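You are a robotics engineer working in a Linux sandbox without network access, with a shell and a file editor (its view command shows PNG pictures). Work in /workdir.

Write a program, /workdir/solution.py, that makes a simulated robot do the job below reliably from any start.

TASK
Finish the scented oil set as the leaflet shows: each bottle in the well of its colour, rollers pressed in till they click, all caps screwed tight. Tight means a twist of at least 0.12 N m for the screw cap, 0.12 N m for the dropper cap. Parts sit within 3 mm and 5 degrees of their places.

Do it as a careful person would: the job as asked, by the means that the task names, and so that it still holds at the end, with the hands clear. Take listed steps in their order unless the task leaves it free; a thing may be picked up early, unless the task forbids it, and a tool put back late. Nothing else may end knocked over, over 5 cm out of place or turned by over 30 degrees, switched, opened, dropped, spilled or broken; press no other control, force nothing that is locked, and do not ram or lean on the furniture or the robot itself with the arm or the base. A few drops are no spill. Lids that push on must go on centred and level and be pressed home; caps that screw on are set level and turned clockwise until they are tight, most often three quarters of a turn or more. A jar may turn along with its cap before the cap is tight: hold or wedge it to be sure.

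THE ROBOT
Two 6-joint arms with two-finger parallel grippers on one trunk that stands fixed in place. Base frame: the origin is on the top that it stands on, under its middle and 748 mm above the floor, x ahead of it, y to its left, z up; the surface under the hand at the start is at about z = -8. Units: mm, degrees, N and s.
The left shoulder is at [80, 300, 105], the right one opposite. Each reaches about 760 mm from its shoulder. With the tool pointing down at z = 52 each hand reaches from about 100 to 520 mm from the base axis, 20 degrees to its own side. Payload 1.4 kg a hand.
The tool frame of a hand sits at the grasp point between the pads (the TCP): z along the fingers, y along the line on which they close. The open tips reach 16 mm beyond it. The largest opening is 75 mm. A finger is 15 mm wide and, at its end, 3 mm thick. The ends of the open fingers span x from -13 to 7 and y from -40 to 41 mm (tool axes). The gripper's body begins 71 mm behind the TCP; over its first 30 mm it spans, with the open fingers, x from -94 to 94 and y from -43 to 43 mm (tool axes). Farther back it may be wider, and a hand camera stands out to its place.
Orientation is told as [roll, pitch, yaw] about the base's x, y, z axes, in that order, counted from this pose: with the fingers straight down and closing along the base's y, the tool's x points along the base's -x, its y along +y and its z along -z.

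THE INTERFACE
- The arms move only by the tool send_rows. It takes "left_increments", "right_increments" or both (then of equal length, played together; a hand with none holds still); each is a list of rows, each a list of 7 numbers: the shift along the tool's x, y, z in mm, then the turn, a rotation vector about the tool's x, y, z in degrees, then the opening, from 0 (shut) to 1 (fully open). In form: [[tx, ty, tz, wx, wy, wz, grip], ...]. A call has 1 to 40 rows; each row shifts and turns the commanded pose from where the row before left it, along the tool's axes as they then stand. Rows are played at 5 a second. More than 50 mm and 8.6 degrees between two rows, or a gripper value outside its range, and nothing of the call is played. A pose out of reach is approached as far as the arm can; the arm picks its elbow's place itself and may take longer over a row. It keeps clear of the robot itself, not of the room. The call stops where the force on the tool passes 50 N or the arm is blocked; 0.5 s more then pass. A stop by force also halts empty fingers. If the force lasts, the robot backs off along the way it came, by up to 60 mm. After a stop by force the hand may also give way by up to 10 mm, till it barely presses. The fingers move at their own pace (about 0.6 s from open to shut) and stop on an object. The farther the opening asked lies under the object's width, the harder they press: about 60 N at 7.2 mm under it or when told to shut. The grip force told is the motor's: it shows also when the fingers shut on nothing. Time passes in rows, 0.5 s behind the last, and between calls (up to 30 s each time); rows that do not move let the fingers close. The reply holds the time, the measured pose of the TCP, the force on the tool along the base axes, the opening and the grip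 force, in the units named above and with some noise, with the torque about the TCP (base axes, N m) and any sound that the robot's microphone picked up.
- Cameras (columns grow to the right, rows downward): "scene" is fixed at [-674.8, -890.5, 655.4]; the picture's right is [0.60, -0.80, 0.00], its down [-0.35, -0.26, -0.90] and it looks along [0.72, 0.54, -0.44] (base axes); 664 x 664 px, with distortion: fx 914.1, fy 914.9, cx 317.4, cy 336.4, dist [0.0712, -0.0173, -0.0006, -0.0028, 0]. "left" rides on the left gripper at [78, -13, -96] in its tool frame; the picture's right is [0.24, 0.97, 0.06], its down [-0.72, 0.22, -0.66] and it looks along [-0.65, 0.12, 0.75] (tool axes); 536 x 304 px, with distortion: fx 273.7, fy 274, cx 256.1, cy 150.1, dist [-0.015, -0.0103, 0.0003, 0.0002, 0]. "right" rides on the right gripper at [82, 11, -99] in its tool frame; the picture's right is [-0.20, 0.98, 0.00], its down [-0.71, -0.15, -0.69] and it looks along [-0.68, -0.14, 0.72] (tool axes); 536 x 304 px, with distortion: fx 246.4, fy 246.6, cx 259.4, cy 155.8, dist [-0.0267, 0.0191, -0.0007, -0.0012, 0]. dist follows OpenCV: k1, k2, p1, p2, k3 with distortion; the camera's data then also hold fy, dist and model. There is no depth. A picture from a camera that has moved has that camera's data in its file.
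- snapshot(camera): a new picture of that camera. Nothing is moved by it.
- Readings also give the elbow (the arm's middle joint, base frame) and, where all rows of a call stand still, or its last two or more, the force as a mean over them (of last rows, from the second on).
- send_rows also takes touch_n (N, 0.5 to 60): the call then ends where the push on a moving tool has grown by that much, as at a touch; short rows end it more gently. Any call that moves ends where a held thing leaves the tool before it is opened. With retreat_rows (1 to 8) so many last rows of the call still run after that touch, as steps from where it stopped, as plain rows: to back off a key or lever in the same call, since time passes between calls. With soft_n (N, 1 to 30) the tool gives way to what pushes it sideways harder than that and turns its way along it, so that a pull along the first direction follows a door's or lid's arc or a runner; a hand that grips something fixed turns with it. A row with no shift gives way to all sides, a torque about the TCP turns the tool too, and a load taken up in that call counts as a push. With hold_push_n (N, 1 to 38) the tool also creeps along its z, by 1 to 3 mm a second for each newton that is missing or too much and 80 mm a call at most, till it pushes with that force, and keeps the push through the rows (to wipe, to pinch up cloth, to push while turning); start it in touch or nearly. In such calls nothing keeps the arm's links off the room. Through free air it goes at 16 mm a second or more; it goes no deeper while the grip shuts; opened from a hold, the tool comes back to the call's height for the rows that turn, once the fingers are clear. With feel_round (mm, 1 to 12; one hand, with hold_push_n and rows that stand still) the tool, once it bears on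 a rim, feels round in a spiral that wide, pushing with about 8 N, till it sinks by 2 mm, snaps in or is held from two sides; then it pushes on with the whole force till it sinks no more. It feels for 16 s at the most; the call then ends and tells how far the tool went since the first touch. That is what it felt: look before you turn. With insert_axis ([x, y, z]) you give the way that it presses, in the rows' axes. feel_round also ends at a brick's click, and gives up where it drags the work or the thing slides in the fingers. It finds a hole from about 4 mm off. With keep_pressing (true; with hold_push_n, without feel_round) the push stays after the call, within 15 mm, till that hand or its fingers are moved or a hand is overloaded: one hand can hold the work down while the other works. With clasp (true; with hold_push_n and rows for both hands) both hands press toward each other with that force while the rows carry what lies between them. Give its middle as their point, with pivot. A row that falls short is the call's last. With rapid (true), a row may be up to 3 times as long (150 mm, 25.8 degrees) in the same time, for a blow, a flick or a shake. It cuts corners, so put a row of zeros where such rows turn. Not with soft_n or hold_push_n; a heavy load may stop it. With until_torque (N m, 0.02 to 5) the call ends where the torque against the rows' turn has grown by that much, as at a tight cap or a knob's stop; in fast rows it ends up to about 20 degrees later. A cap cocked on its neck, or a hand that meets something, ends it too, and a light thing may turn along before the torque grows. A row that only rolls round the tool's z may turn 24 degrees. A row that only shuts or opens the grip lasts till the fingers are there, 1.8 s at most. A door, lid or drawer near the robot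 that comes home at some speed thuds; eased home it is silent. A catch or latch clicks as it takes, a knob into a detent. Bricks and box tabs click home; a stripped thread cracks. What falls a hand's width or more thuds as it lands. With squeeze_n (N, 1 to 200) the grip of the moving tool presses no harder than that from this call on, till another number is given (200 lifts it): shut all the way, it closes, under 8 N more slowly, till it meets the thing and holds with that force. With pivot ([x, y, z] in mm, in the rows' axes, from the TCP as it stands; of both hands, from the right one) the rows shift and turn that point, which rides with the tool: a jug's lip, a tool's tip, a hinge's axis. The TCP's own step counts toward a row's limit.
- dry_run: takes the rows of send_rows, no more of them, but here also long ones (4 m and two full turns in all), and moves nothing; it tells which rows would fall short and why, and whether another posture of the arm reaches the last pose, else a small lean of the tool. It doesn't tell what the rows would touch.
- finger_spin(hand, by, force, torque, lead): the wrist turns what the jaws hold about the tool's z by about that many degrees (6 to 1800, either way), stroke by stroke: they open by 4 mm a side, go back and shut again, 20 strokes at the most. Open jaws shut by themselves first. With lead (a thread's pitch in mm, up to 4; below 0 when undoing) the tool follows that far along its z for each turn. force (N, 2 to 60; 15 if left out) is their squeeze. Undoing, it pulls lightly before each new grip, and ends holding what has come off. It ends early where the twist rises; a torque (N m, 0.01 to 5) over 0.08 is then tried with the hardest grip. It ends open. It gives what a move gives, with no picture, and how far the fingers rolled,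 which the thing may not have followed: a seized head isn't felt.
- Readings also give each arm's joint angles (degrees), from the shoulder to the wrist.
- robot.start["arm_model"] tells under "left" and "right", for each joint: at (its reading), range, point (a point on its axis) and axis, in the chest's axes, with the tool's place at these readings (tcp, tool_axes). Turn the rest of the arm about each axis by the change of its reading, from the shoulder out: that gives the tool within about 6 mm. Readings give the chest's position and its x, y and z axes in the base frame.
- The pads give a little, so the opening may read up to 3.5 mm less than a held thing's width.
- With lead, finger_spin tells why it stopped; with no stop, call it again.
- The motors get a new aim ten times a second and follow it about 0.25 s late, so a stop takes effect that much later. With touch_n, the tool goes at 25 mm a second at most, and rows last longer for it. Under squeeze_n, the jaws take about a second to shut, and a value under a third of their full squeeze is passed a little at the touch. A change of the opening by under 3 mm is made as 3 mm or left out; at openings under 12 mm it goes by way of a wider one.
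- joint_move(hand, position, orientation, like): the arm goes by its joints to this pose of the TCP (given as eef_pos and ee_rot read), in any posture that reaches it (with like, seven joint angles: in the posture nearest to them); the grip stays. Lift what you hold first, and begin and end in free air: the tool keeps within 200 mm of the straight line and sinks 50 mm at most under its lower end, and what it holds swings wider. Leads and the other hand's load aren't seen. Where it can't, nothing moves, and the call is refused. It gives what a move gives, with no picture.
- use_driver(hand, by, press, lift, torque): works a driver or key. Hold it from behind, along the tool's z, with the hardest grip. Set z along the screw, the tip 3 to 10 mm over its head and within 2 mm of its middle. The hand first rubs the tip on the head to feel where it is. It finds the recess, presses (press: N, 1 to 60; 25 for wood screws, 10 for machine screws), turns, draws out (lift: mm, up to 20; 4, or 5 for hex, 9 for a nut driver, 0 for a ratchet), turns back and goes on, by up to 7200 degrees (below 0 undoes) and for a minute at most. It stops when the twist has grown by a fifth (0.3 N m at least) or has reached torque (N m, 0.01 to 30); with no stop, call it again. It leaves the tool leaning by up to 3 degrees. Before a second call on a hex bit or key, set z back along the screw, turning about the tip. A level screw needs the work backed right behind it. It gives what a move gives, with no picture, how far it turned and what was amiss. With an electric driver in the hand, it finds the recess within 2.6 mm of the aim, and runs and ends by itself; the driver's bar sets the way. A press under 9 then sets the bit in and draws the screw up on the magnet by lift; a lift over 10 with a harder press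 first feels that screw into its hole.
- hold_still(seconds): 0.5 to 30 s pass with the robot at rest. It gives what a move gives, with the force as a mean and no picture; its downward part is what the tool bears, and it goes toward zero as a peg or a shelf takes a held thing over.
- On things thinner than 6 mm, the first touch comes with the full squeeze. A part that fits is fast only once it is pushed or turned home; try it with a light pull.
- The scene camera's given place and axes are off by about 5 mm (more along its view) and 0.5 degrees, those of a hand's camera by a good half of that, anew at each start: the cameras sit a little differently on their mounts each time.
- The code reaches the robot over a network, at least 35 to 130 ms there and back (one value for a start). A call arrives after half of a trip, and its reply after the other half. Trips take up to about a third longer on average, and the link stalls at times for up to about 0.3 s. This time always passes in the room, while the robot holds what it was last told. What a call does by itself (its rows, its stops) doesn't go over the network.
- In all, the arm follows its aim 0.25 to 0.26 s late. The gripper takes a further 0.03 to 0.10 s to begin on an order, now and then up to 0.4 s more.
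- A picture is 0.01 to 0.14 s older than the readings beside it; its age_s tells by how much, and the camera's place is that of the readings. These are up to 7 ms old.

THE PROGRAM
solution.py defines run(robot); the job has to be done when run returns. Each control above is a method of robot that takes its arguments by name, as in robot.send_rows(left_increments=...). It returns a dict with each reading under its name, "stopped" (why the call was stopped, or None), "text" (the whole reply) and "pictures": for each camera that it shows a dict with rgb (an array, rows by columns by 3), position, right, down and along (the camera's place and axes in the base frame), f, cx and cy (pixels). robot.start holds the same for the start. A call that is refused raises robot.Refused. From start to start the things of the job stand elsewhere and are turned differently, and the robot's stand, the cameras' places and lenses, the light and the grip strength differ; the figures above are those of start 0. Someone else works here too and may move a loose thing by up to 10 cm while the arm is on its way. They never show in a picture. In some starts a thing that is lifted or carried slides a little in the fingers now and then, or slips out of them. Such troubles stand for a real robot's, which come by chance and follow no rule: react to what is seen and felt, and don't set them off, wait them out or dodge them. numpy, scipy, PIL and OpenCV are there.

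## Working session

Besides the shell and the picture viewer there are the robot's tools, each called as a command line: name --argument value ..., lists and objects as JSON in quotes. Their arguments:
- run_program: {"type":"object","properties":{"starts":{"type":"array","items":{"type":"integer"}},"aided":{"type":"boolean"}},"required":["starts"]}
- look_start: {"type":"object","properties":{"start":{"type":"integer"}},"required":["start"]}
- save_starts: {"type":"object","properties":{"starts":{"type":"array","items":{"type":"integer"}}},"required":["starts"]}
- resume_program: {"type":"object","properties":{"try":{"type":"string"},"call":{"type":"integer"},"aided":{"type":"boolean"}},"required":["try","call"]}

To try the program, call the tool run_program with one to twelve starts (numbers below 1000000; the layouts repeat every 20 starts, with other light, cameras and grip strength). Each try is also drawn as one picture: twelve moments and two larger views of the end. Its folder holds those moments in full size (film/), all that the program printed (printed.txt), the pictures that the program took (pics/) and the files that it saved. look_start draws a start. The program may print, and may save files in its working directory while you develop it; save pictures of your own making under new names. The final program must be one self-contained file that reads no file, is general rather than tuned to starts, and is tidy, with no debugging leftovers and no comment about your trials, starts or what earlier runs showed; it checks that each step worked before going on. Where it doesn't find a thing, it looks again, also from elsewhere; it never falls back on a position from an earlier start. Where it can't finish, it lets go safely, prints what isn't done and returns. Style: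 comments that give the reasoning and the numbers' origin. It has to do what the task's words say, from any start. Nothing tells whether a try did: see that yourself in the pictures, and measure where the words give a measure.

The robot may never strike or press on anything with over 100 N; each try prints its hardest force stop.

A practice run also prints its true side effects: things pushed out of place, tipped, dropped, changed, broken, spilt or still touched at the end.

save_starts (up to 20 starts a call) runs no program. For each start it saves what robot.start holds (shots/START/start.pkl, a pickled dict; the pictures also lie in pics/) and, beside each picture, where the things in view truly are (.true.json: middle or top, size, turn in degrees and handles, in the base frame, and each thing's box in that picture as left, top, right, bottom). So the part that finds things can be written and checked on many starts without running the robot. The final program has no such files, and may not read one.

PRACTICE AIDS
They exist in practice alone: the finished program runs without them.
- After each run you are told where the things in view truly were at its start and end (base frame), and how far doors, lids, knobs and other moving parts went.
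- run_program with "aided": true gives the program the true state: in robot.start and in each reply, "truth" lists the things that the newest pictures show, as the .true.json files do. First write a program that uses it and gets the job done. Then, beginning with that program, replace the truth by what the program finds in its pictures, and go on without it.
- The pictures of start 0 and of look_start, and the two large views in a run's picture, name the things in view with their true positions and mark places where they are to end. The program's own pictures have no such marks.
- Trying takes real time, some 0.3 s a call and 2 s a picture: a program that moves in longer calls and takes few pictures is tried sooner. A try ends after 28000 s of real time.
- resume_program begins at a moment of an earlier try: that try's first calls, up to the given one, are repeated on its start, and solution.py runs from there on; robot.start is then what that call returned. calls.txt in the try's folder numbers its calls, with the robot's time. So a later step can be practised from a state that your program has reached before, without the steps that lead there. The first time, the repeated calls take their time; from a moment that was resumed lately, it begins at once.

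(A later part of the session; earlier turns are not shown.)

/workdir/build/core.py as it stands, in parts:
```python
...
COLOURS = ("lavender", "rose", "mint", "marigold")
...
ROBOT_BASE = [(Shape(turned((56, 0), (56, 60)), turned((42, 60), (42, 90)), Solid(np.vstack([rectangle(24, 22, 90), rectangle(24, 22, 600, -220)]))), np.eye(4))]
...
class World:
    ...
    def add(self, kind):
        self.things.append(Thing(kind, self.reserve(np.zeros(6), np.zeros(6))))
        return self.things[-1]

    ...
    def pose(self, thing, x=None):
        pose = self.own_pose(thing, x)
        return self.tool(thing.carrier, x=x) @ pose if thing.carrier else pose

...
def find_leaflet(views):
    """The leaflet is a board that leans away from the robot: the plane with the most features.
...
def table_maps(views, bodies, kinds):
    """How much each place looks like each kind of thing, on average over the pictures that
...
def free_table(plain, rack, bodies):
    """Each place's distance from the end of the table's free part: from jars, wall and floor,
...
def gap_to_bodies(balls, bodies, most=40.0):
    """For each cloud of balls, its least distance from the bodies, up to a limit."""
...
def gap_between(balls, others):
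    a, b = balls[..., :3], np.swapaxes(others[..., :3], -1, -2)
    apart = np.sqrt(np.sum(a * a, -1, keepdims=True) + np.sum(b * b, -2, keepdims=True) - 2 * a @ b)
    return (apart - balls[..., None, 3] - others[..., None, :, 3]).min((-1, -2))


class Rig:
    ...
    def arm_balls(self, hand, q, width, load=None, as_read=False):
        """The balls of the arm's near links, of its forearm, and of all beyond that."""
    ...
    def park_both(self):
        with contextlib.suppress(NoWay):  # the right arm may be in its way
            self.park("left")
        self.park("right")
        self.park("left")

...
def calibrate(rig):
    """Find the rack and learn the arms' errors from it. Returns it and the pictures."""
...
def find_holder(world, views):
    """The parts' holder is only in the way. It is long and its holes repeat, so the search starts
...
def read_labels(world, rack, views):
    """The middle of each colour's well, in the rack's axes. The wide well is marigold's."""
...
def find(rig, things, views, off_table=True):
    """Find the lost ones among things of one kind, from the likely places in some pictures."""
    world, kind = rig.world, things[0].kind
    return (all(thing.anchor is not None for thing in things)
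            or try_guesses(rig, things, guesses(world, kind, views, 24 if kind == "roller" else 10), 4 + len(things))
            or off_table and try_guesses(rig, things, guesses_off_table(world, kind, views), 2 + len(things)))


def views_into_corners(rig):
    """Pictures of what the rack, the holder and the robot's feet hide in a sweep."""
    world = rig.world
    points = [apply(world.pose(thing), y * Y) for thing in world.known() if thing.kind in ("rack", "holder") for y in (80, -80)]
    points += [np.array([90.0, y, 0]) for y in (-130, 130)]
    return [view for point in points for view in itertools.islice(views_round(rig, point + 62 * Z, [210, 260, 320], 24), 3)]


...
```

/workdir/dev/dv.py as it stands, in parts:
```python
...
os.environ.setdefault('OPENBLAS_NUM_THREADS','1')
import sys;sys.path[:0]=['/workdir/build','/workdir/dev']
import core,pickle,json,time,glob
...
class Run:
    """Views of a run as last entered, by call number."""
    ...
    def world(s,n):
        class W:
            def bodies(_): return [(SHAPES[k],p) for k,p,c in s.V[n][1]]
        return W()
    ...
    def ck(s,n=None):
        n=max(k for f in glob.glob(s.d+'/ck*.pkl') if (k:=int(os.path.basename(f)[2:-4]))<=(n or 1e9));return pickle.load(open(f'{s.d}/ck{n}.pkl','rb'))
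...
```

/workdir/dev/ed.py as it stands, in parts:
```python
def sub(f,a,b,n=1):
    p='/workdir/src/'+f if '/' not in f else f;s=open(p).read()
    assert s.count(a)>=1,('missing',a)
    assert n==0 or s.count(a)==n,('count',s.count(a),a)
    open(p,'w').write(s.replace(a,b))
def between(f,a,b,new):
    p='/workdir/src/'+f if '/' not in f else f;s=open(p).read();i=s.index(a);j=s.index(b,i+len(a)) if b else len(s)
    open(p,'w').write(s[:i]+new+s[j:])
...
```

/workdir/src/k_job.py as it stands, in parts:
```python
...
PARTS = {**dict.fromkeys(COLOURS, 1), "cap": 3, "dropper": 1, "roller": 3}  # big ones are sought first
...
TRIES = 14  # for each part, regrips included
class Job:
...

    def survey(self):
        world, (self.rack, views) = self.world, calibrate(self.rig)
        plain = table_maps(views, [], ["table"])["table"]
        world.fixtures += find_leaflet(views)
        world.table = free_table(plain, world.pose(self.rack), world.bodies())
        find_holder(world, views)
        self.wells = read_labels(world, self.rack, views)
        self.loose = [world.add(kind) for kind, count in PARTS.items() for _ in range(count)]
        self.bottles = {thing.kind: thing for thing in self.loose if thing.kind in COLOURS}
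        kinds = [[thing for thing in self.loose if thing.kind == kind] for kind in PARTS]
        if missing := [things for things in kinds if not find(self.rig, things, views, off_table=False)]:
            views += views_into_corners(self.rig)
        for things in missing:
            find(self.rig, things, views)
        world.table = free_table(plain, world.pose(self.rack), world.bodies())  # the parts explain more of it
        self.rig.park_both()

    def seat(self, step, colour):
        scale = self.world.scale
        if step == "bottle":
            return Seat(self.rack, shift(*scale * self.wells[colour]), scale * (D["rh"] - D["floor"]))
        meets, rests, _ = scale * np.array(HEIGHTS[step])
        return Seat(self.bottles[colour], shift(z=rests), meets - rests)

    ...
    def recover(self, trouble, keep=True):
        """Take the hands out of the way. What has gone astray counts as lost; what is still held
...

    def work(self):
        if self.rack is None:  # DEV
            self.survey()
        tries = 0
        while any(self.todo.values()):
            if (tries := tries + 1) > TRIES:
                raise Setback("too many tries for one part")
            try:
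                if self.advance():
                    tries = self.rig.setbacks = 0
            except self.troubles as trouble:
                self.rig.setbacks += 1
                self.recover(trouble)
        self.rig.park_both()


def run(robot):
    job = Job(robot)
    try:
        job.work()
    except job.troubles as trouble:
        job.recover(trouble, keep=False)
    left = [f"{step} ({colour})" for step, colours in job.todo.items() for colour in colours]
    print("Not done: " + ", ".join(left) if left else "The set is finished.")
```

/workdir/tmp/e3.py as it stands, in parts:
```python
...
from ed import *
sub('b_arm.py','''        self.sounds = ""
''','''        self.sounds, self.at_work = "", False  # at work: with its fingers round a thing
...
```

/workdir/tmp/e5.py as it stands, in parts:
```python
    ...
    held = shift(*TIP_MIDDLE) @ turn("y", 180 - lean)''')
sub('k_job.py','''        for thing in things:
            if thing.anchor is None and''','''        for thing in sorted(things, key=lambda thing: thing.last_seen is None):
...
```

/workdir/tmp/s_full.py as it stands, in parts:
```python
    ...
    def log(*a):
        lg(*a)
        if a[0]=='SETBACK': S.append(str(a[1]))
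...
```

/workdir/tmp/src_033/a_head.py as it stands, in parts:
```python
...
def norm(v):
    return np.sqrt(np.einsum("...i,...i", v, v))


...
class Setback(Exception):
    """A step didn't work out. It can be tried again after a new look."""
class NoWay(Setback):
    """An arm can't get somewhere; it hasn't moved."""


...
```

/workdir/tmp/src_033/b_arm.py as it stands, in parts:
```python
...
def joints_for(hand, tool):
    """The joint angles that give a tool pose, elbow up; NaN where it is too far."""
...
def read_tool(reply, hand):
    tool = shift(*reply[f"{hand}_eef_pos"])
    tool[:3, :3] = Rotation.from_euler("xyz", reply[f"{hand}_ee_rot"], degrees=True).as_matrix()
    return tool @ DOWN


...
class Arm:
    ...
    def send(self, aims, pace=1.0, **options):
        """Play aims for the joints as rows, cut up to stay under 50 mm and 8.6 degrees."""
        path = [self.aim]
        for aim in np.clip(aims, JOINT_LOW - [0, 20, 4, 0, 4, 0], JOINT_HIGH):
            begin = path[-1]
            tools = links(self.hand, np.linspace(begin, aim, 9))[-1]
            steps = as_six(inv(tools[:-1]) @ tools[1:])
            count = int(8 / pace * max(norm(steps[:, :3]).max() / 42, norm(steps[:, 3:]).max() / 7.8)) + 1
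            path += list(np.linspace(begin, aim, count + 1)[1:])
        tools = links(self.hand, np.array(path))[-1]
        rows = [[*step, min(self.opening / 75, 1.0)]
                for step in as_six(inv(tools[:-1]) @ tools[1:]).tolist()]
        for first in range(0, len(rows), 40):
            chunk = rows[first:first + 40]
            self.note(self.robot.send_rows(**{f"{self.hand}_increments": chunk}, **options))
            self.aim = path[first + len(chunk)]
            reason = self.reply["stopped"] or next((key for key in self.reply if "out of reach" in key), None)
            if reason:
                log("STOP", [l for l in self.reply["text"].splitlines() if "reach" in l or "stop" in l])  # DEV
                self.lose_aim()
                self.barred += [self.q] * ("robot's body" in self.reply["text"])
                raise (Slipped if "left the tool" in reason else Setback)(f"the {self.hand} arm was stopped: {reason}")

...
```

```bash
cd /workdir && cat > tmp/e.py <<'E'
import sys;sys.path[:0]=['/workdir/dev']
from ed import *
between('k_job.py','    def survey(self):','    def seat(self','''    def survey(self):
        world, (self.rack, views) = self.world, calibrate(self.rig)
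        plain = table_maps(views, [], ["table"])["table"]
        world.fixtures += find_leaflet(views)
        world.table = free_table(plain, world.pose(self.rack), world.bodies())
        find_holder(world, views)
        self.wells = read_labels(world, self.rack, views)
        self.loose = [world.add(kind) for kind, count in PARTS.items() for _ in range(count)]
        self.bottles = {thing.kind: thing for thing in self.loose if thing.kind in COLOURS}
        self.persist(lambda: self.find_parts(views))
        world.table = free_table(plain, world.pose(self.rack), world.bodies())  # the parts explain more of it

    def find_parts(self, views):
        """What isn't found now is sought again when its turn comes."""
        kinds = [[thing for thing in self.loose if thing.kind == kind] for kind in PARTS]
        if missing := [things for things in kinds if not find(self.rig, things, views, off_table=False)]:
            views = views + views_into_corners(self.rig)
        for things in missing:
            find(self.rig, things, views)
        return True

''')
between('k_job.py','    def work(self):','def run(robot)','''    def persist(self, attempt):
        """Repeat an attempt till it says that it is done."""
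        self.rig.setbacks = 0
        for _ in range(TRIES):
            try:
                if attempt():
                    return
            except self.troubles as trouble:
                self.rig.setbacks += 1
                self.recover(trouble)
        raise Setback("too many tries")

    def work(self):
        if self.rack is None:  # DEV
            self.survey()
        while any(self.todo.values()):
            self.persist(self.advance)
        self.rig.park_both()


''')
sub('b_arm.py','''                raise (Slipped if "left the tool" in reason else Setback)(f"the {self.hand} arm was stopped: {reason}")''',
'''                trouble = Slipped if "left the tool" in reason else Setback if self.reply["stopped"] else NoWay
                raise trouble(f"the {self.hand} arm was stopped: {reason}")''')
sub('a_head.py',"An arm can't get somewhere; it hasn't moved.","An arm can't get somewhere.")
E
python3 tmp/e.py; dev/use; cat > tmp/x.py <<'E'
import sys;sys.path[:0]=['/workdir/dev']
from dv import *
R=Run('035_start38');rig=R.ck().rig
for n in (475,491,626):
    r=R.R[n][2];q=joints_for('right',read_tool(r,'right'));near,fore,far=rig.arm_balls('right',q[None],r['right_grip_width'],None,True)
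    fp=far[...,:3]-[60,0,20];fp[...,1]=np.maximum(np.abs(np.abs(far[...,1])-300)-75,0)
    print(n,q.round(),r['right_eef_pos'],'self',gap_between(far,near),'plate',(norm(fp)-47-far[...,3]).min().round(),'post',gap_to_bodies(far,ROBOT_BASE[:1],160),gap_to_bodies(np.concatenate([near,fore],1),ROBOT_BASE[:1],160))
E
python3 tmp/x.py
```

```text
475 [108. -27. 149.  52. 104.  66.] [16.4, -160.1, 15.2] self [10.5] plate 8.0 post [28.27] [98.96]
491 [101. -32. 140.  62. 102.  52.] [29.7, -153.4, 65.6] self [15.14] plate 6.0 post [32.73] [101.68]
626 [115. -37. 141.  64. 110.  59.] [19.8, -162.2, 74.4] self [6.35] plate 9.0 post [50.36] [129.62]
```

run_program --starts '[32,37,22,26]' --aided true

```text
start 32: the program ran to its end; ended at 3277 s after 2100 calls; force stops 0; side effects: none; picture: runs/036_start32/film.png
truly, at the start (base frame, mm): lavender oil bottle middle [429.0, 569.0, 31.0], turned -168.0 degrees; rose oil bottle middle [366.0, 604.0, 31.0], turned -21.0 degrees; mint oil bottle middle [428.0, 250.0, 31.0], turned 161.0 degrees; marigold oil bottle middle [331.0, 444.0, 33.0], turned 168.0 degrees; roller insert middle [80.0, -21.0, 3.0], turned 115.0 degrees; screw cap middle [301.0, 16.0, 7.0], turned 171.0 degrees; screw cap middle [271.0, -174.0, 7.0], turned -144.0 degrees; roller insert middle [289.0, 198.0, 9.0], turned 51.0 degrees; screw cap middle [383.0, 197.0, 7.0], turned 138.0 degrees; dropper cap middle [286.0, 85.0, 8.0], turned 128.0 degrees; lavender jar middle [638.0, -215.0, 64.0], turned -123.0 degrees; mint jar middle [619.0, -106.0, 65.0], turned -81.0 degrees; rose petal jar middle [701.0, -579.0, 64.0], turned -78.0 degrees
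truly, at the end (base frame, mm): lavender oil bottle middle [282.0, 394.0, 38.0], turned 180.0 degrees; rose oil bottle middle [285.0, 331.0, 38.0], turned 0.0 degrees; mint oil bottle middle [288.0, 267.0, 38.0], turned 180.0 degrees; marigold oil bottle middle [291.0, 203.0, 40.0], turned -179.0 degrees; screw cap middle [288.0, 267.0, 77.0], turned 114.0 degrees; screw cap middle [282.0, 394.0, 77.0], turned -4.0 degrees; screw cap middle [285.0, 331.0, 77.0], turned 78.0 degrees; dropper cap middle [291.0, 203.0, 64.0], turned 79.0 degrees; copper helmet middle [282.0, -788.0, 25.0], turned -87.0 degrees; leaflet middle [609.0, 373.0, 131.0], turned -86.0 degrees; copper column middle [397.0, -772.0, 28.0], turned -87.0 degrees
{} 2527

start 37: the program ran to its end; ended at 2214 s after 1403 calls; force stops 0; side effects: none; picture: runs/036_start37/film.png
truly, at the start (base frame, mm): lavender oil bottle middle [444.0, -73.0, 26.0], turned -75.0 degrees; rose oil bottle middle [99.0, 140.0, 26.0], turned 45.0 degrees; mint oil bottle middle [193.0, -11.0, 26.0], turned 94.0 degrees; marigold oil bottle middle [124.0, 47.0, 28.0], turned -140.0 degrees; screw cap middle [200.0, 149.0, 2.0], turned 137.0 degrees; roller insert middle [137.0, -107.0, -2.0], turned 21.0 degrees; screw cap middle [285.0, -197.0, 2.0], turned -173.0 degrees; roller insert middle [321.0, -435.0, -2.0], turned 10.0 degrees; screw cap middle [389.0, -188.0, 2.0], turned 117.0 degrees; dropper cap middle [299.0, -478.0, 3.0], turned 1.0 degrees; mint jar middle [576.0, -442.0, 62.0], turned -106.0 degrees; leaflet middle [634.0, 54.0, 119.0], turned -89.0 degrees; lavender jar middle [622.0, -605.0, 51.0], turned -70.0 degrees; camomile jar middle [755.0, 491.0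, 62.0], turned -94.0 degrees
truly, at the end (base frame, mm): lavender oil bottle middle [316.0, 85.0, 33.0], turned -9.0 degrees; mint oil bottle middle [302.0, -42.0, 33.0], turned 84.0 degrees; marigold oil bottle middle [295.0, -106.0, 35.0], turned 82.0 degrees; screw cap middle [309.0, 21.0, 72.0], turned -64.0 degrees; screw cap middle [302.0, -42.0, 72.0], turned -7.0 degrees; dropper cap middle [295.0, -106.0, 58.0], turned -72.0 degrees; mint jar middle [576.0, -442.0, 62.0], turned -106.0 degrees
{} 1781

start 22: the program ran to its end; ended at 2042 s after 1354 calls; force stops 0; side effects: none; picture: runs/036_start22/film.png
truly, at the start (base frame, mm): lavender oil bottle middle [334.0, 563.0, 26.0], turned -44.0 degrees; rose oil bottle middle [277.0, 344.0, 26.0], turned 138.0 degrees; mint oil bottle middle [286.0, 281.0, 26.0], turned -166.0 degrees; marigold oil bottle middle [415.0, 230.0, 28.0], turned -53.0 degrees; roller insert middle [121.0, -115.0, -1.0], turned -95.0 degrees; screw cap middle [283.0, 207.0, 3.0], turned 170.0 degrees; roller insert middle [456.0, 177.0, -1.0], turned 8.0 degrees; screw cap middle [137.0, 27.0, 3.0], turned -146.0 degrees; roller insert middle [214.0, 231.0, -1.0], turned 175.0 degrees; screw cap middle [431.0, -232.0, 3.0], turned -9.0 degrees; dropper cap middle [427.0, -69.0, 6.0], turned 26.0 degrees; lavender jar middle [594.0, -385.0, 58.0], turned -111.0 degrees; mint jar middle [665.0, -238.0, 65.0], turned -88.0 degrees; leaflet middle [687.0, 166.0, 136.0], turned -98.0 degrees
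truly, at the end (base frame, mm): lavender oil bottle middle [366.0, 293.0, 32.0], turned -9.0 degrees; rose oil bottle middle [360.0, 234.0, 32.0], turned 172.0 degrees; mint oil bottle middle [354.0, 174.0, 32.0], turned 171.0 degrees; marigold oil bottle middle [347.0, 115.0, 34.0], turned -7.0 degrees; screw cap middle [366.0, 293.0, 69.0], turned 36.0 degrees; screw cap middle [360.0, 234.0, 69.0], turned 64.0 degrees; screw cap middle [354.0, 174.0, 69.0], turned -24.0 degrees; dropper cap middle [347.0, 115.0, 56.0], turned 40.0 degrees; lavender jar middle [594.0, -385.0, 58.0], turned -111.0 degrees
{} 1631

start 26: the program ran to its end; ended at 2371 s after 1522 calls; force stops 0; side effects: none; picture: runs/036_start26/film.png
truly, at the start (base frame, mm): lavender oil bottle middle [232.0, 99.0, 27.0], turned 80.0 degrees; rose oil bottle middle [109.0, -16.0, 27.0], turned 26.0 degrees; mint oil bottle middle [101.0, 120.0, 27.0], turned -153.0 degrees; marigold oil bottle middle [356.0, -22.0, 29.0], turned -154.0 degrees; roller insert middle [282.0, -108.0, 10.0], turned 52.0 degrees; screw cap middle [187.0, -136.0, 5.0], turned -70.0 degrees; roller insert middle [230.0, -399.0, 0.0], turned -70.0 degrees; screw cap middle [229.0, -317.0, 5.0], turned -154.0 degrees; roller insert middle [328.0, -203.0, 0.0], turned -51.0 degrees; screw cap middle [333.0, -136.0, 4.0], turned -34.0 degrees; dropper cap middle [220.0, -185.0, 6.0], turned -99.0 degrees; leaflet middle [547.0, -174.0, 133.0], turned -89.0 degrees; camomile jar middle [656.0, 333.0, 70.0], turned -38.0 degrees; mint jar middle [618.0, -542.0, 70.0], turned -126.0 degrees
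truly, at the end (base frame, mm): lavender oil bottle middle [292.0, -43.0, 33.0], turned 82.0 degrees; rose oil bottle middle [287.0, -104.0, 33.0], turned 83.0 degrees; mint oil bottle middle [282.0, -165.0, 33.0], turned 172.0 degrees; marigold oil bottle middle [276.0, -225.0, 35.0], turned 173.0 degrees; screw cap middle [292.0, -43.0, 71.0], turned 21.0 degrees; screw cap middle [287.0, -104.0, 71.0], turned -35.0 degrees; screw cap middle [282.0, -165.0, 71.0], turned -73.0 degrees; dropper cap middle [276.0, -225.0, 58.0], turned -62.0 degrees; leaflet middle [547.0, -174.0, 133.0], turned -89.0 degrees; mint jar middle [618.0, -542.0, 70.0], turned -126.0 degrees
{} 1925
```

```bash
cd /workdir && rm -rf tmp/src_036; cp -r src tmp/src_036; dev/sb 036; dev/sm 036_start32 0 1300; grep -E "pale|dig|feel" runs/036_start32/log.txt | sed 's/  */ /g' | cut -c1-80 | head -40; df -h /workdir | tail -1
```

```text
036_start22
036_start26
036_start32 370:!left stopped: stopped in 702:!roller doesn't go in taps22 taps13 h-0.1 786:rol>ros l-72 m9 taps10 h-0.1 873:!roller isn't where 1004:!roller doesn't go in taps22 h-0.5 1162:!roller doesn't go in h-0.3 1639:!cap isn't where
036_start37
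036_start32 370:!left stopped: stopped in 427:mar>mar l0 m14 h0.7 472:min>min l-15 m13 h-0.2 522:lav>lav l-15 m13 h-0.1 574:ros>ros l-15 m13 h-0.2 625:rol>lav l64 m11 702:!roller doesn't go in taps22 taps13 h-0.1 786:rol>ros l-72 m9 taps10 h-0.1 873:!roller isn't where 901:rol>spare l90 m9 944:rol>ros l-64 m11 1004:!roller doesn't go in taps22 h-0.5 1074:rol>spare r100 m3 1119:rol>min l52 m11 1162:!roller doesn't go in h-0.3 1234:cap>min r-64 m11 h-0.2
323 pale [1.13 1.09 1.11 0.92 1.03 1.23]
331 pale [1.14 1.09 1.28]
333 dig choice left -3.43 -3.41 -3.43 1.15
333 dig choice left -3.41 3.43 -3.41 0.31
333 dig choice left 3.41 -3.43 -1.97 -4.24
354 feel 10.22 [1.01 0.54] 27.6 [ 2.6 -0.9 7.1]
356 dig 4.55 0.0 
361 feel 5.64 [-5.42 0.3 ] 25.7 [-1.2 -1. 6.6]
363 dig 9.13 0.0 
364 feel -0.1 [-6.24 -1.48] 23.7 [ 0.2 -0.3 5.6]
366 dig 14.87 0.3 
367 feel -0.4 [-6.34 -1.27] 23.4 [ 0.1 -0.7 5.3]
369 dig 15.17 8.6 
376 dig choice left -3.43 -3.41 -3.43 1.43
376 dig choice left -3.41 3.43 -3.41 0.12
376 dig choice left 3.41 -3.43 -1.97 -4.16
396 feel 7.15 [ 0.08 -0.37] 26.3 [-1.5 2.2 6.9]
398 dig 7.61 8.8 
403 feel 1.59 [-1.64 0.11] 24.2 [-0.7 2.6 9.9]
405 dig 13.18 19.2 
/dev/vda        252G  9.2G   72G  12% /
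```

```bash
cd /workdir && for r in "640 670" "703 745" "1135 1165"; do set -- $r; awk -v a=$1 -v b=$2 '$1>=a && $1<=b' runs/036_start32/log.txt | grep -E "inhand|track|lower|tap|SETBACK|down" | sed 's/  */ /g; s/\[ /[/g' | awk '{k=$2; if(k=="tap"||k=="lower"){if(k!=last&&held)print held; held=$0} else {if(held)print held; held=""; print}; last=k} END{if(held)print held}' | cut -c1-105; echo; done
```

```text
651 inhand 0.3 0.33 [-0.75 -2.25 0. ]
651 track left roller [0.46 0.52 0.8 ] 66 0 [-0.15 -0.06 -0.13 0.16 -0. 0. ]
651 track right roller [0.43 0.45 0.95] 56 0 [0.25 -0.02 0.52 0.04 -0.03 -0. ]
651 track right roller [0.36 0.38 0.91] 32 3 [0.14 -0.23 -0.03 -0.08 -0.65 0.03]
651 track right roller [0.41 0.41 0.96] 60 17 [0.28 -0.62 0.27 -0.3 -0.34 0.07]
658 track right lavender [0.36 0.48 0.54] 152 3 [0.03 -0.12 -0.02 0.1 0.08 -0.26]
658 track left lavender [0.19 0.22 0.72] 22 0 [0. 0. -0. -0. -0. 0.]
658 inhand 0.28 0.29 [-6. 6. 3.]
658 track right roller [0.22 0.23 0.96] 55 0 [0. -0. 0. 0. 0. 0.]
658 track left roller [0.42 0.45 0.86] 62 1 [0.03 -0.01 -0. 0.19 0.2 0. ]
660 track right lavender [0.38 0.47 0.65] 150 1 [-0.02 -0.03 -0. 0.06 0.04 -0.01]
660 track right roller [0.42 0.43 0.96] 52 13 [-0.38 0.5 -0.56 -0.01 -0.19 -0.07]
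663 track right lavender [0.37 0.48 0.62] 146 1 [-0.03 -0.01 -0. 0.04 0.04 -0.01]
663 track right roller [0.38 0.39 0.96] 52 2 [-0.11 0.17 -0.17 0.01 -0.1 -0.02]
670 lower 7.05 8.2 [-0.09 0.11 -0.05 -0.32 -0.15] 

714 inhand 0.33 0.34 [-1.5 -2.25 3. ]
714 track left roller [0.47 0.52 0.8 ] 62 0 [-0.29 0.01 -0.18 0.17 0.76 0. ]
714 track right roller [0.48 0.49 0.95] 51 1 [0.21 -0.09 0.36 0.01 -0.25 0.01]
714 track right roller [0.37 0.39 0.9 ] 46 1 [0.07 -0.12 -0.04 -0.06 -0.33 0.01]
714 track right roller [0.44 0.45 0.96] 56 1 [0.07 -0.08 0. -0.01 -0.23 0.01]
721 track right lavender [0.38 0.51 0.57] 152 15 [0.11 -0.13 -0.01 0.06 0.06 -0.11]
721 track left lavender [0.24 0.28 0.73] 23 0 [-0. 0. 0. -0. 0. 0.]
721 inhand 0.34 0.34 [-0. -0. 3.]
721 track right roller [0.44 0.45 0.96] 51 3 [-0.17 0.06 -0.02 -0.01 0.03 -0.03]
721 track left roller [0.37 0.4 0.86] 62 0 [0.02 -0.01 -0. 0.13 0.2 -0. ]
723 track right lavender [0.4 0.47 0.71] 148 1 [-0.04 -0.01 0. 0.03 0.03 -0.07]
723 track right roller [0.33 0.34 0.96] 54 2 [-0.14 0.08 -0.09 -0.04 0.05 -0.03]
733 lower 4.46 8.54 [-1.29 -0.26 0.97 1.4 0.3 ] 
745 tap [0.45 1.42] 7.93 [1.85 -0.04]

1140 inhand 0.33 0.33 [0.75 -1.5 -3. ]
1140 track left roller [0.35 0.37 0.93] 58 1 [0.19 0.23 0.15 -0.27 -0.43 -0. ]
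1140 track right roller [0.42 0.44 0.9 ] 93 9 [0.7 -0.04 1.38 0.15 -1.28 -0.01]
1140 track right roller [0.34 0.35 0.93] 65 3 [-0.11 0.07 -0.07 0.14 -0.01 -0.01]
1140 track right roller [0.4 0.41 0.95] 47 2 [0.08 0.05 0.09 0.04 -0.37 -0.01]
1148 track right mint [0.32 0.51 0.4 ] 164 18 [0.1 0.37 0.05 -0.1 0.01 1. ]
1148 track left mint [0.33 0.39 0.72] 18 1 [0.04 0.13 -0. -0.06 0.04 -0.07]
1148 inhand 0.26 0.34 [-3.75 6. 3. ]
1148 track left roller [0.35 0.39 0.8 ] 55 0 [-0.17 0.09 -0.55 -0.15 0.13 -0. ]
1151 track right mint [0.31 0.48 0.4 ] 157 1 [-0.04 0.03 0.01 -0. -0.01 0.35]
1162 lower -9.07 -5.3 [-1.01 0.32 -0.07 0.7 -0.18] 
1162 SETBACK the roller doesn't go in
```

```bash
cd /workdir && cat > dev/ins <<'E'
#!/usr/bin/env python3
"""ins GLOB: outcome of insertions, with line-up jumps"""
import sys,re,glob,collections
C=collections.Counter();J=[]
for d in sorted(glob.glob('/workdir/runs/'+sys.argv[1]+'*')):
    ih=None;taps=0;low=0
    for l in open(d+'/log.txt'):
        w=re.sub(r'[\[\]]',' ',l).split()
        if len(w)<2 or not w[0].isdigit(): continue
        if w[1]=='inhand': ih=[float(x) for x in w[2:7]];taps=low=0
        taps+=w[1]=='tap';low+=w[1]=='lower'
        if w[1]=='deliver': seat="'" in l
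        if low and seat and (w[1]=='down' or "doesn't go in" in l and w[1]=='SETBACK'):
            k=w[2] if w[1]=='down' else w[3];k=k if k in('roller','cap','dropper') else 'bottle'
            o='fail%d'%(taps>=22) if w[1]!='down' else 'taps' if taps>5 else 'ok';C[k,o]+=1;low=0
            if ih[1]>max(1.2*ih[0],.3): J.append(f'{d[-11:]}:{w[0]} {k} {ih} {o}')
print(sorted(C.items()));print(*J,sep='\n')
E
chmod +x dev/ins; dev/ins '03[0-6]'
```

```text
Traceback (most recent call last):
  File "/workdir/dev/ins", line 7, in <module>
    for l in open(d+'/log.txt'):
             ~~~~^^^^^^^^^^^^^^
FileNotFoundError: [Errno 2] No such file or directory: '/workdir/runs/031_start22/log.txt'
```

```bash
cd /workdir && sed -i "s|for d in sorted(glob.glob('/workdir/runs/'+sys.argv\[1\]+'\*')):|for d in sorted(x[:-8] for x in glob.glob('/workdir/runs/'+sys.argv[1]+'*/log.txt')):|" dev/ins; dev/ins '03[0-6]'
```

```text
[(('bottle', 'fail0'), 7), (('bottle', 'fail1'), 5), (('bottle', 'ok'), 88), (('cap', 'fail0'), 1), (('cap', 'fail1'), 5), (('cap', 'ok'), 51), (('cap', 'taps'), 1), (('dropper', 'ok'), 17), (('roller', 'fail0'), 1), (('roller', 'fail1'), 5), (('roller', 'ok'), 54), (('roller', 'taps'), 3)]
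030_start24:830 cap [0.35, 0.43, -0.75, -0.75, -6.0] ok
030_start24:1275 cap [0.16, 0.38, 2.25, 5.25, 0.0] ok
030_start30:755 cap [0.33, 0.46, 0.0, -1.5, -6.0] ok
035_start21:401 bottle [0.24, 0.33, 2.25, 12.0, 0.0] ok
035_start39:374 bottle [0.39, 0.49, -0.0, 5.25, 0.0] ok
036_start32:1162 roller [0.26, 0.34, -3.75, 6.0, 3.0] fail0
036_start32:1197 roller [0.25, 0.35, -2.25, 4.5, -0.0] ok
036_start32:1750 cap [0.35, 0.48, 3.0, -0.75, -9.0] ok
```

```bash
cd /workdir && sed -n 1,95p src/b_arm.py; sed -n '/^    def project/,/^class Thing/p' src/d_world.py;  sed -n '/^class World/,/^    def add/p' src/d_world.py; sed -n '/^    def pin/,/^def hidden/p' src/d_world.py; cat build.sh; grep -v "# DEV" build/core.py | awk '{l=length($0); if(l>100)a++; if(l>110)b++; if(l>120)c++} END{print a,b,c,NR}'; python3 -m pyflakes --version; python3 -m black --version
```

```text
# ----------------------------------------------------------------------------------------
# The arms. Link lengths are those of robot.start["arm_model"]; both arms are described
# with the right arm's signs for the six joints that move.
# ----------------------------------------------------------------------------------------
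SIDE = {"left": 1, "right": -1}
OTHER = {"left": "right", "right": "left"}
UPPER_ARM, FOREARM, WRIST_DROP, WRIST_TO_TCP = 264.0, (245.0, 60.0), 74.0, (-44.0, 0.0, -166.3)
JOINT_LOW = np.array([-145, -60, 20, -86.8, 8, -116.5])  # less the folded and stretched ends
JOINT_HIGH = np.array([145, 115, 165, 86.8, 172, 116.5])
DOWN = turn("y", 180)  # the tool's axes at roll = pitch = yaw = 0
STIFFNESS = np.array([80, 80, 80, 10, 10, 10]) * RAD  # N m a degree, measured by pressing
FRICTION = np.array([0.17, 0.52, 0.47, 0.34, 0.32, 0.34])  # degrees that a joint trails its aim
FREE_FORCE = 10  # N: the most that friction alone makes of the force reading


def shoulder(hand):
    return np.array([60.0, 300.0 * SIDE[hand], 105.0])


def links(hand, q):
    """The frames of turret, upper arm, forearm, wrist, hand and tool."""
    q = np.moveaxis(np.asarray(q, float), -1, 0)
    steps = [shift(*shoulder(hand)) @ turn("z", q[0]),
             shift(20) @ turn("y", q[1]),
             shift(z=UPPER_ARM) @ turn("y", q[2] - 90),
             shift(FOREARM[0], 0, FOREARM[1]) @ turn("y", q[3] - 90),
             shift(z=-WRIST_DROP) @ turn("x", 90 - q[4]),
             turn("z", -q[5]) @ shift(*WRIST_TO_TCP) @ DOWN]
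    return list(itertools.accumulate(steps, np.matmul))


def joints_for(hand, tool):
    """The joint angles that give a tool pose, elbow up; NaN where it is too far."""
    axes = tool[..., :3, :3] @ DOWN[:3, :3]
    wrist = tool[..., :3, 3] - axes @ WRIST_TO_TCP - shoulder(hand)
    swing = heading(wrist)
    axes = turn("z", -swing)[..., :3, :3] @ axes
    pitch = np.arctan2(axes[..., 0, 2], axes[..., 2, 2])
    lean = np.arcsin(np.clip(axes[..., 1, 2], -1, 1))
    roll = np.arctan2(-axes[..., 1, 0], axes[..., 1, 1])
    out = norm(wrist[..., :2]) - 20 + WRIST_DROP * np.sin(pitch)
    up = wrist[..., 2] + WRIST_DROP * np.cos(pitch)
    forearm = np.hypot(*FOREARM)
    cosine = (out ** 2 + up ** 2 - UPPER_ARM ** 2 - forearm ** 2) / (2 * UPPER_ARM * forearm)
    bend = np.arccos(np.where(np.abs(cosine) < 1, cosine, np.nan))
    lift = np.arctan2(out, up) - np.arctan2(forearm * np.sin(bend), UPPER_ARM + forearm * cosine)
    elbow = bend + np.arctan2(FOREARM[1], FOREARM[0])
    angles = [swing * RAD, lift, elbow, pitch - lift - elbow + np.pi, lean + np.pi / 2, roll]
    return np.stack(angles, -1) / RAD


def joint_room(q):
    """Degrees left to the nearest joint limit."""
    return np.nan_to_num(np.minimum(q - JOINT_LOW, JOINT_HIGH - q).min(-1), nan=-99.0)


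def joint_axes(frames):
    """A point on each joint's axis, and the axis."""
    along = (Z, Y, Y, Y, -X, Z)
    axes = np.stack([f[..., :3, :3] @ a for f, a in zip(frames, along)], -2)
    return np.stack([f[..., :3, 3] for f in frames[:5] + frames[4:5]], -2), axes


def levers(hand, q, point):
    """How a point on the tool moves, in mm for each radian of each joint (6 x 3)."""
    frames = links(hand, q)
    origins, axes = joint_axes(frames)
    return np.cross(axes, apply(frames[-1], point)[..., None, :] - origins)


def weight_torques(hand, q):
    """Roughly what the arm's weight puts on each joint, in N m. Only the pattern counts:
    how far a joint yields to it is estimated from the pictures."""
    frames = links(hand, q)
    origins, axes = joint_axes(frames)
    torques = np.zeros(np.shape(q))
    masses = [(1.47, (0, 0, 132)), (0.98, (122, 0, 54)), (0.47, (55, 0, -60)),
              (0.4, (0, 0, -37)), (0.7, (-44, 0, -86))]
    for link, (kg, centre) in enumerate(masses, 1):
        arm = (apply(frames[link], centre)[..., None, :] - origins) / 1000
        torques[..., :link + 1] += np.sum(axes * np.cross(arm, -9.81 * kg * Z), -1)[..., :link + 1]
    return torques


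def read_tool(reply, hand):
    tool = shift(*reply[f"{hand}_eef_pos"])
    tool[:3, :3] = Rotation.from_euler("xyz", reply[f"{hand}_ee_rot"], degrees=True).as_matrix()
    return tool @ DOWN


Posture = collections.namedtuple("Posture", "q way width")


class Slipped(Setback):
    """What a hand held has left it."""
    def project(self, points):
        """Pixel places of points, and whether they are inside the picture."""
        local = apply(inv(self.pose), points)
        x, y = np.moveaxis(local[..., :2] / np.maximum(local[..., 2:], 1), -1, 0)
        k1, k2, p1, p2, k3 = self.distortion
        r2 = np.minimum(x * x + y * y, 3)  # the lens model folds back outside the picture
        bulge = 1 + r2 * (k1 + r2 * (k2 + r2 * k3))
        uv = np.stack([x * bulge + 2 * p1 * x * y + p2 * (r2 + 2 * x * x),
                       y * bulge + 2 * p2 * x * y + p1 * (r2 + 2 * y * y)], -1)
        uv = uv * self.focal + self.centre
        return uv, (local[..., 2] > 20) & (r2 < 3) & np.all((uv > 3) & (uv < self.size - 4), -1)

    def shows(self, points, bodies=(), margin=1.5):
        return self.project(points)[1] & ~hidden(self.eye, points, [*bodies, *self.hands], margin)

    def rays(self, uv):
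        """Unit vectors from the camera through pixel places."""
        flat = cv2.undistortPoints(((uv - self.centre) / self.focal)[:, None], np.eye(3), np.array(self.distortion))
        return unit(np.insert(flat[:, 0], 2, 1, axis=1)) @ self.pose[:3, :3].T

    def across(self, points, directions):
        """Pixel places of edge points, and unit vectors across the edges."""
        uv = self.project(points)[0]
        along = unit(self.project(points + 0.1 * directions)[0] - uv)
        return uv, along[:, ::-1] * [1, -1]

    def find_edges(self, uv, across, reach):
        """How far across from each place the picture has an edge, and how clear it is."""
        steps = np.arange(-reach - 0.5, reach + 0.6, 0.5)
        places = uv[:, None] + steps[:, None] * across[:, None]
        strength = edge_strength(*(pixels_at(s, places) for s in self.slopes),
                                 across[:, 0, None, None], across[:, 1, None, None])
        before, here, after = strength[:, :-2], strength[:, 1:-1], strength[:, 2:]
        crest = (here > before) & (here >= after)
        best = (crest * np.sqrt(here) * np.exp(-(steps[1:-1] / reach) ** 2)).argmax(1)
        before, here, after, crest = (a[np.arange(len(uv)), best] for a in (before, here, after, crest))
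        fine = 0.25 * (after - before) / np.maximum(2 * here - before - after, 1e-6)
        return steps[best + 1] + crest * fine, crest * ramp(here, 0.012, 0.04)


def edge_strength(slope_x, slope_y, cos, sin):
    """The change of colour across a direction, less that along it."""
    cos, sin = np.float32(cos), np.float32(sin)
    across, along = slope_x * cos + slope_y * sin, slope_y * cos - slope_x * sin
    return np.sqrt(np.maximum((across * across - 2 * along * along) @ np.ones(3, np.float32), 0))


class Thing:
class World:
    """A Kalman filter over the arms' errors, the set's scale and the poses of all things.

    The hands are some degrees off their readings, and the parts need a fraction of a
    millimetre. So every picture is fitted with the edges of the known shapes, which
    corrects the arm and the things together.
    """

    def __init__(self, start):
        self.x, self.cov = np.zeros(0), np.zeros((0, 0))
        self.scale_slot = self.reserve([1.0], [0.05])
        self.slots = {hand: {name: self.reserve(np.zeros(6) + usual, np.zeros(6) + spread)
                             for name, (usual, spread) in ARM_ERRORS.items()} for hand in SIDE}
        self.usual, self.first_doubt = self.x.copy(), np.diag(self.cov).copy()
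        self.mounts, self.postures, self.things = {}, {}, []
        self.fixtures = list(ROBOT_BASE)  # what is only in the way: shapes and their poses
        self.table = np.full(MAP.shape[:2], 999.0)  # each place's distance from the free part's end
        for hand in SIDE:
            picture = start["pictures"][hand]
            camera = shift(*picture["position"])
            axes = np.stack([picture[name] for name in ("right", "down", "along")], 1)
            camera[:3, :3] = Rotation.from_matrix(axes).as_matrix()
            self.mounts[hand] = inv(read_tool(start, hand)) @ camera

    def reserve(self, values, spreads):
        slot = np.arange(len(values)) + len(self.x)
        self.x = np.append(self.x, values)
        self.cov = np.pad(self.cov, (0, len(values)))
        self.cov[slot, slot] = np.square(spreads)
        return slot

    @property
    def scale(self):
        return self.x[self.scale_slot[0]]

    def add(self, kind):
    def pin(self, thing):
        """Measure all else from this thing, by taking its pose as exact."""
        shared = self.cov[:, thing.slot]
        self.cov -= shared @ np.linalg.pinv(shared[thing.slot], 1e-9) @ shared.T

    @contextlib.contextmanager
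    def reconsidering(self):
        """To go over the same pictures again, now from close to the answer: the estimate is
        doubted as at first, and at the end its head start is taken out of the result."""
        count = len(self.usual)
        head_start = (self.x[:count] - self.usual) / (self.first_doubt + 1e-12)
        self.cov[:count] = self.cov[:, :count] = 0
        self.cov[:count, :count] = np.diag(self.first_doubt)
        yield
        self.x -= self.cov[:, :count] @ head_start

    def known(self):
        return [thing for thing in self.things if thing.anchor is not None]

    def set_posture(self, hand, posture):
        """Take an arm's new readings. The farther it went, the less of its slack is known."""
        old, self.postures[hand] = self.postures.get(hand, posture), posture
        slot = self.slots[hand]["slack"]
        kept = np.exp(-np.abs(posture.q - old.q).max() / 15) * np.where(posture.way == old.way, 1, 0.8)
        self.x[slot] *= kept
        self.cov[slot] *= kept[:, None]
        self.cov[:, slot] *= kept
        self.cov[slot, slot] += (1 - kept ** 2) * np.square(ARM_ERRORS["slack"][1])

    def joint_errors(self, hand, q, way, x):
        term = {name: x[..., slot] for name, slot in self.slots[hand].items()}
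        return (term["zero"] + term["slack"] + term["gain"] * (q - [0, 10, 90, 60, 90, 0])
                + term["sag"] * weight_torques(hand, q) - term["play"] * way)

    def base(self, hand, x):
        foot = shift(*shoulder(hand)[:2])
        return foot @ nudge(x[..., self.slots[hand]["base"]]) @ inv(foot)

    def frames(self, hand, q=None, x=None):
        """Where the links truly are, at these readings or at the present ones."""
        x, posture = self.x if x is None else x, self.postures[hand]
        q, base = posture.q if q is None else q, self.base(hand, x)
        return [base @ frame for frame in links(hand, q + self.joint_errors(hand, q, posture.way, x))]

    def tool(self, hand, x=None):
        return self.frames(hand, x=x)[-1]

    def joints(self, hand, tool):
        """The readings at which the tool is truly at this pose."""
        true = joints_for(hand, inv(self.base(hand, self.x)) @ tool)
        q = true - self.x[self.slots[hand]["zero"]]
        return true - self.joint_errors(hand, q, self.postures[hand].way, self.x)

    def mount(self, hand, x=None):
        return self.mounts[hand] @ nudge((self.x if x is None else x)[..., self.slots[hand]["mount"]])

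    def camera(self, hand, x=None):
        return self.tool(hand, x=x) @ self.mount(hand, x)

    def own_pose(self, thing, x=None):
        return thing.anchor @ nudge((self.x if x is None else x)[..., thing.slot])

    def pose(self, thing, x=None):
        pose = self.own_pose(thing, x)
        return self.tool(thing.carrier, x=x) @ pose if thing.carrier else pose

    def middle(self, thing):
        return apply(self.sized(self.pose(thing)), MIDDLE[thing.kind] * Z)

    def sized(self, pose, x=None):
        """A pose that also brings a shape to the set's scale."""
        scale = (self.x if x is None else x)[..., self.scale_slot, None]
        return pose * (scale * [1, 1, 1, 0] + [0, 0, 0, 1])

    def gripper(self, hand, x=None):
        """Shapes and poses of two fingers and the rest of the gripper."""
        tool, half = self.tool(hand, x=x), self.postures[hand].width / 2
        return [(SHAPES["finger+"], tool @ shift(y=half)), (SHAPES["finger-"], tool @ shift(y=-half)),
                (SHAPES["palm"], tool)]

    def bodies(self, without=()):
        return self.fixtures + [(thing.shape, self.sized(self.pose(thing)))
                            for thing in self.known() if thing not in without]

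    def enter(self, view):
        """Go to the moment of a picture."""
        for hand, posture in view.postures.items():
            self.set_posture(hand, posture)
        view.pose = self.camera(view.hand)
        view.hands = self.gripper("left") + self.gripper("right")

    def doubt(self, view, thing):
        """By how many millimetres a thing may be off where the camera expects it."""
        spread = np.sqrt(np.abs(np.diag(self.cov))) + 1e-9
        trials = self.x + np.vstack([0 * spread, np.diag(spread)])
        places = (inv(self.camera(view.hand, trials)) @ self.pose(thing, trials))[:, :3, 3]
        slopes = (places[1:] - places[0]) / spread[:, None]
        return np.sqrt(np.trace(slopes.T @ self.cov @ slopes))

    def fit(self, view, thing, found_at, limit=np.inf):
        """Correct the estimate by the edges of a thing, from the pose at which a search saw it."""
        target = (thing.shape, lambda x: self.sized(self.pose(thing, x), x), self.bodies([thing]) + view.hands, found_at)
        return self.fit_shapes(view, [target], (3, 3, 2, 1.5), limit)

    def fit_fingers(self, view, hand=None):
        """Its own fingers show how a camera sits on the hand; those of the other hand tie the
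        two arms together."""
        self.enter(view)
        hand, reach, limit = (hand, 6, SURPRISE) if hand else (view.hand, 12, np.inf)
        parts, targets = self.gripper(hand), []
        view.hands = self.gripper(OTHER[hand])
        for k in (0, 1):
            (shape, pose), others = parts[k], [parts[1 - k], parts[2], *self.bodies()]
            found = match([view], shape, pose[None], others, reach, 0.5, view.pose[:3, :2].T)
            log("  finger", found.score, int(found.count), (found.pose - pose)[:3, 3])  # DEV
            if found.score > 0.3:
                targets.append((shape, lambda x, k=k: self.gripper(hand, x)[k][1], others + view.hands, found.pose))
        return bool(targets) and self.fit_shapes(view, targets, (4, 4, 3, 2, 1.5), limit)

    def fit_shapes(self, view, targets, reaches, limit):
        """The filter's update, repeated with ever less reach for the edges. It is dropped if it
        moves the estimate by more than a limit, in squared standard deviations."""
        prior, count = self.x.copy(), len(self.x)
        step = 1e-3 * np.sqrt(np.abs(np.diag(self.cov))) + 1e-9
        trials = prior + np.vstack([np.zeros(count), np.diag(step)])
        to_camera = inv(self.camera(view.hand, trials))
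        changes = [to_camera @ place(trials) for _, place, _, _ in targets]
        changes = [(c[1:, :3] - c[0, :3]).reshape(count, 12) / step[:, None] for c in changes]
        for round_, reach in enumerate(reaches):
            normal, pull = np.zeros((count, count)), np.zeros(count)
            for (shape, place, others, found_at), change in zip(targets, changes):
                slopes, offsets, clear, noise = self.edge_rows(view, shape, place(self.x), others, change,
                                                        reach, None if round_ else found_at)
                if found_at is None or round_:
                    clear = clear / (1 + (offsets / (0.4 * reach)) ** 2) ** 2
                # Neighbouring edge points share their errors: all of a thing's count as 25 at most.
                weights = clear / noise ** 2 * min(0.5, 25 / (clear.sum() + 1e-6))
                normal += slopes.T @ (weights[:, None] * slopes)
                pull += slopes.T @ (weights * offsets)
            cov = np.linalg.solve(np.eye(count) + self.cov @ normal, self.cov)
            pull += normal @ (self.x - prior)
            self.x = prior + cov @ pull
            view.pose = self.camera(view.hand)
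        self.surprise = (self.x - prior) @ (pull - normal @ (self.x - prior))  # DEV
        likely = (self.x - prior) @ (pull - normal @ (self.x - prior)) < limit
        if not likely: log("  REJECT", self.surprise)  # DEV
        self.x, self.cov = (self.x, (cov + cov.T) / 2) if likely else (prior, self.cov)
        self.enter(view)
        return likely

    def edge_rows(self, view, shape, pose, others, change, reach, found_at):
        """For a shape's visible edge points: how each would move with the estimate, and how
        far off the picture shows it."""
        edges, shown = visible_edges(view, shape, pose, others)
        own = edges[shown, :3]
        if len(own) < 4:
            return np.zeros((0, len(self.x))), np.zeros(0), np.zeros(0), 1.0
        uv, across = view.across(apply(pose, own), edges[shown, 3:] @ pose[:3, :3].T)
        if found_at is None:
            offsets, clear = view.find_edges(uv, across, reach)
        else:
            offsets = np.sum(across * (view.project(apply(found_at, own))[0] - uv), 1)
            clear = np.ones(len(uv))
        local = apply(inv(view.pose) @ pose, own)
        sideways = across * view.focal / local[:, 2:]
        moves = np.hstack([sideways, -np.sum(sideways * local[:, :2], 1)[:, None] / local[:, 2:]])
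        lever = np.hstack([own, np.ones((len(own), 1))])
        noise = np.hypot(0.36, 0.15 * view.focal[0] / local[:, 2])  # pixels; the shapes are good to 0.15 mm
        self.last = (shown, moves, uv, across)  # DEV
        return (moves[:, :, None] * lever[:, None]).reshape(-1, 12) @ change.T, offsets, clear, noise


def hidden(eye, points, bodies, margin=1.5):
#!/bin/sh
cd /workdir; cat src/*.py > build/core.py
200 80 30 2741
python3.13: No module named pyflakes
python3.13: No module named black
```

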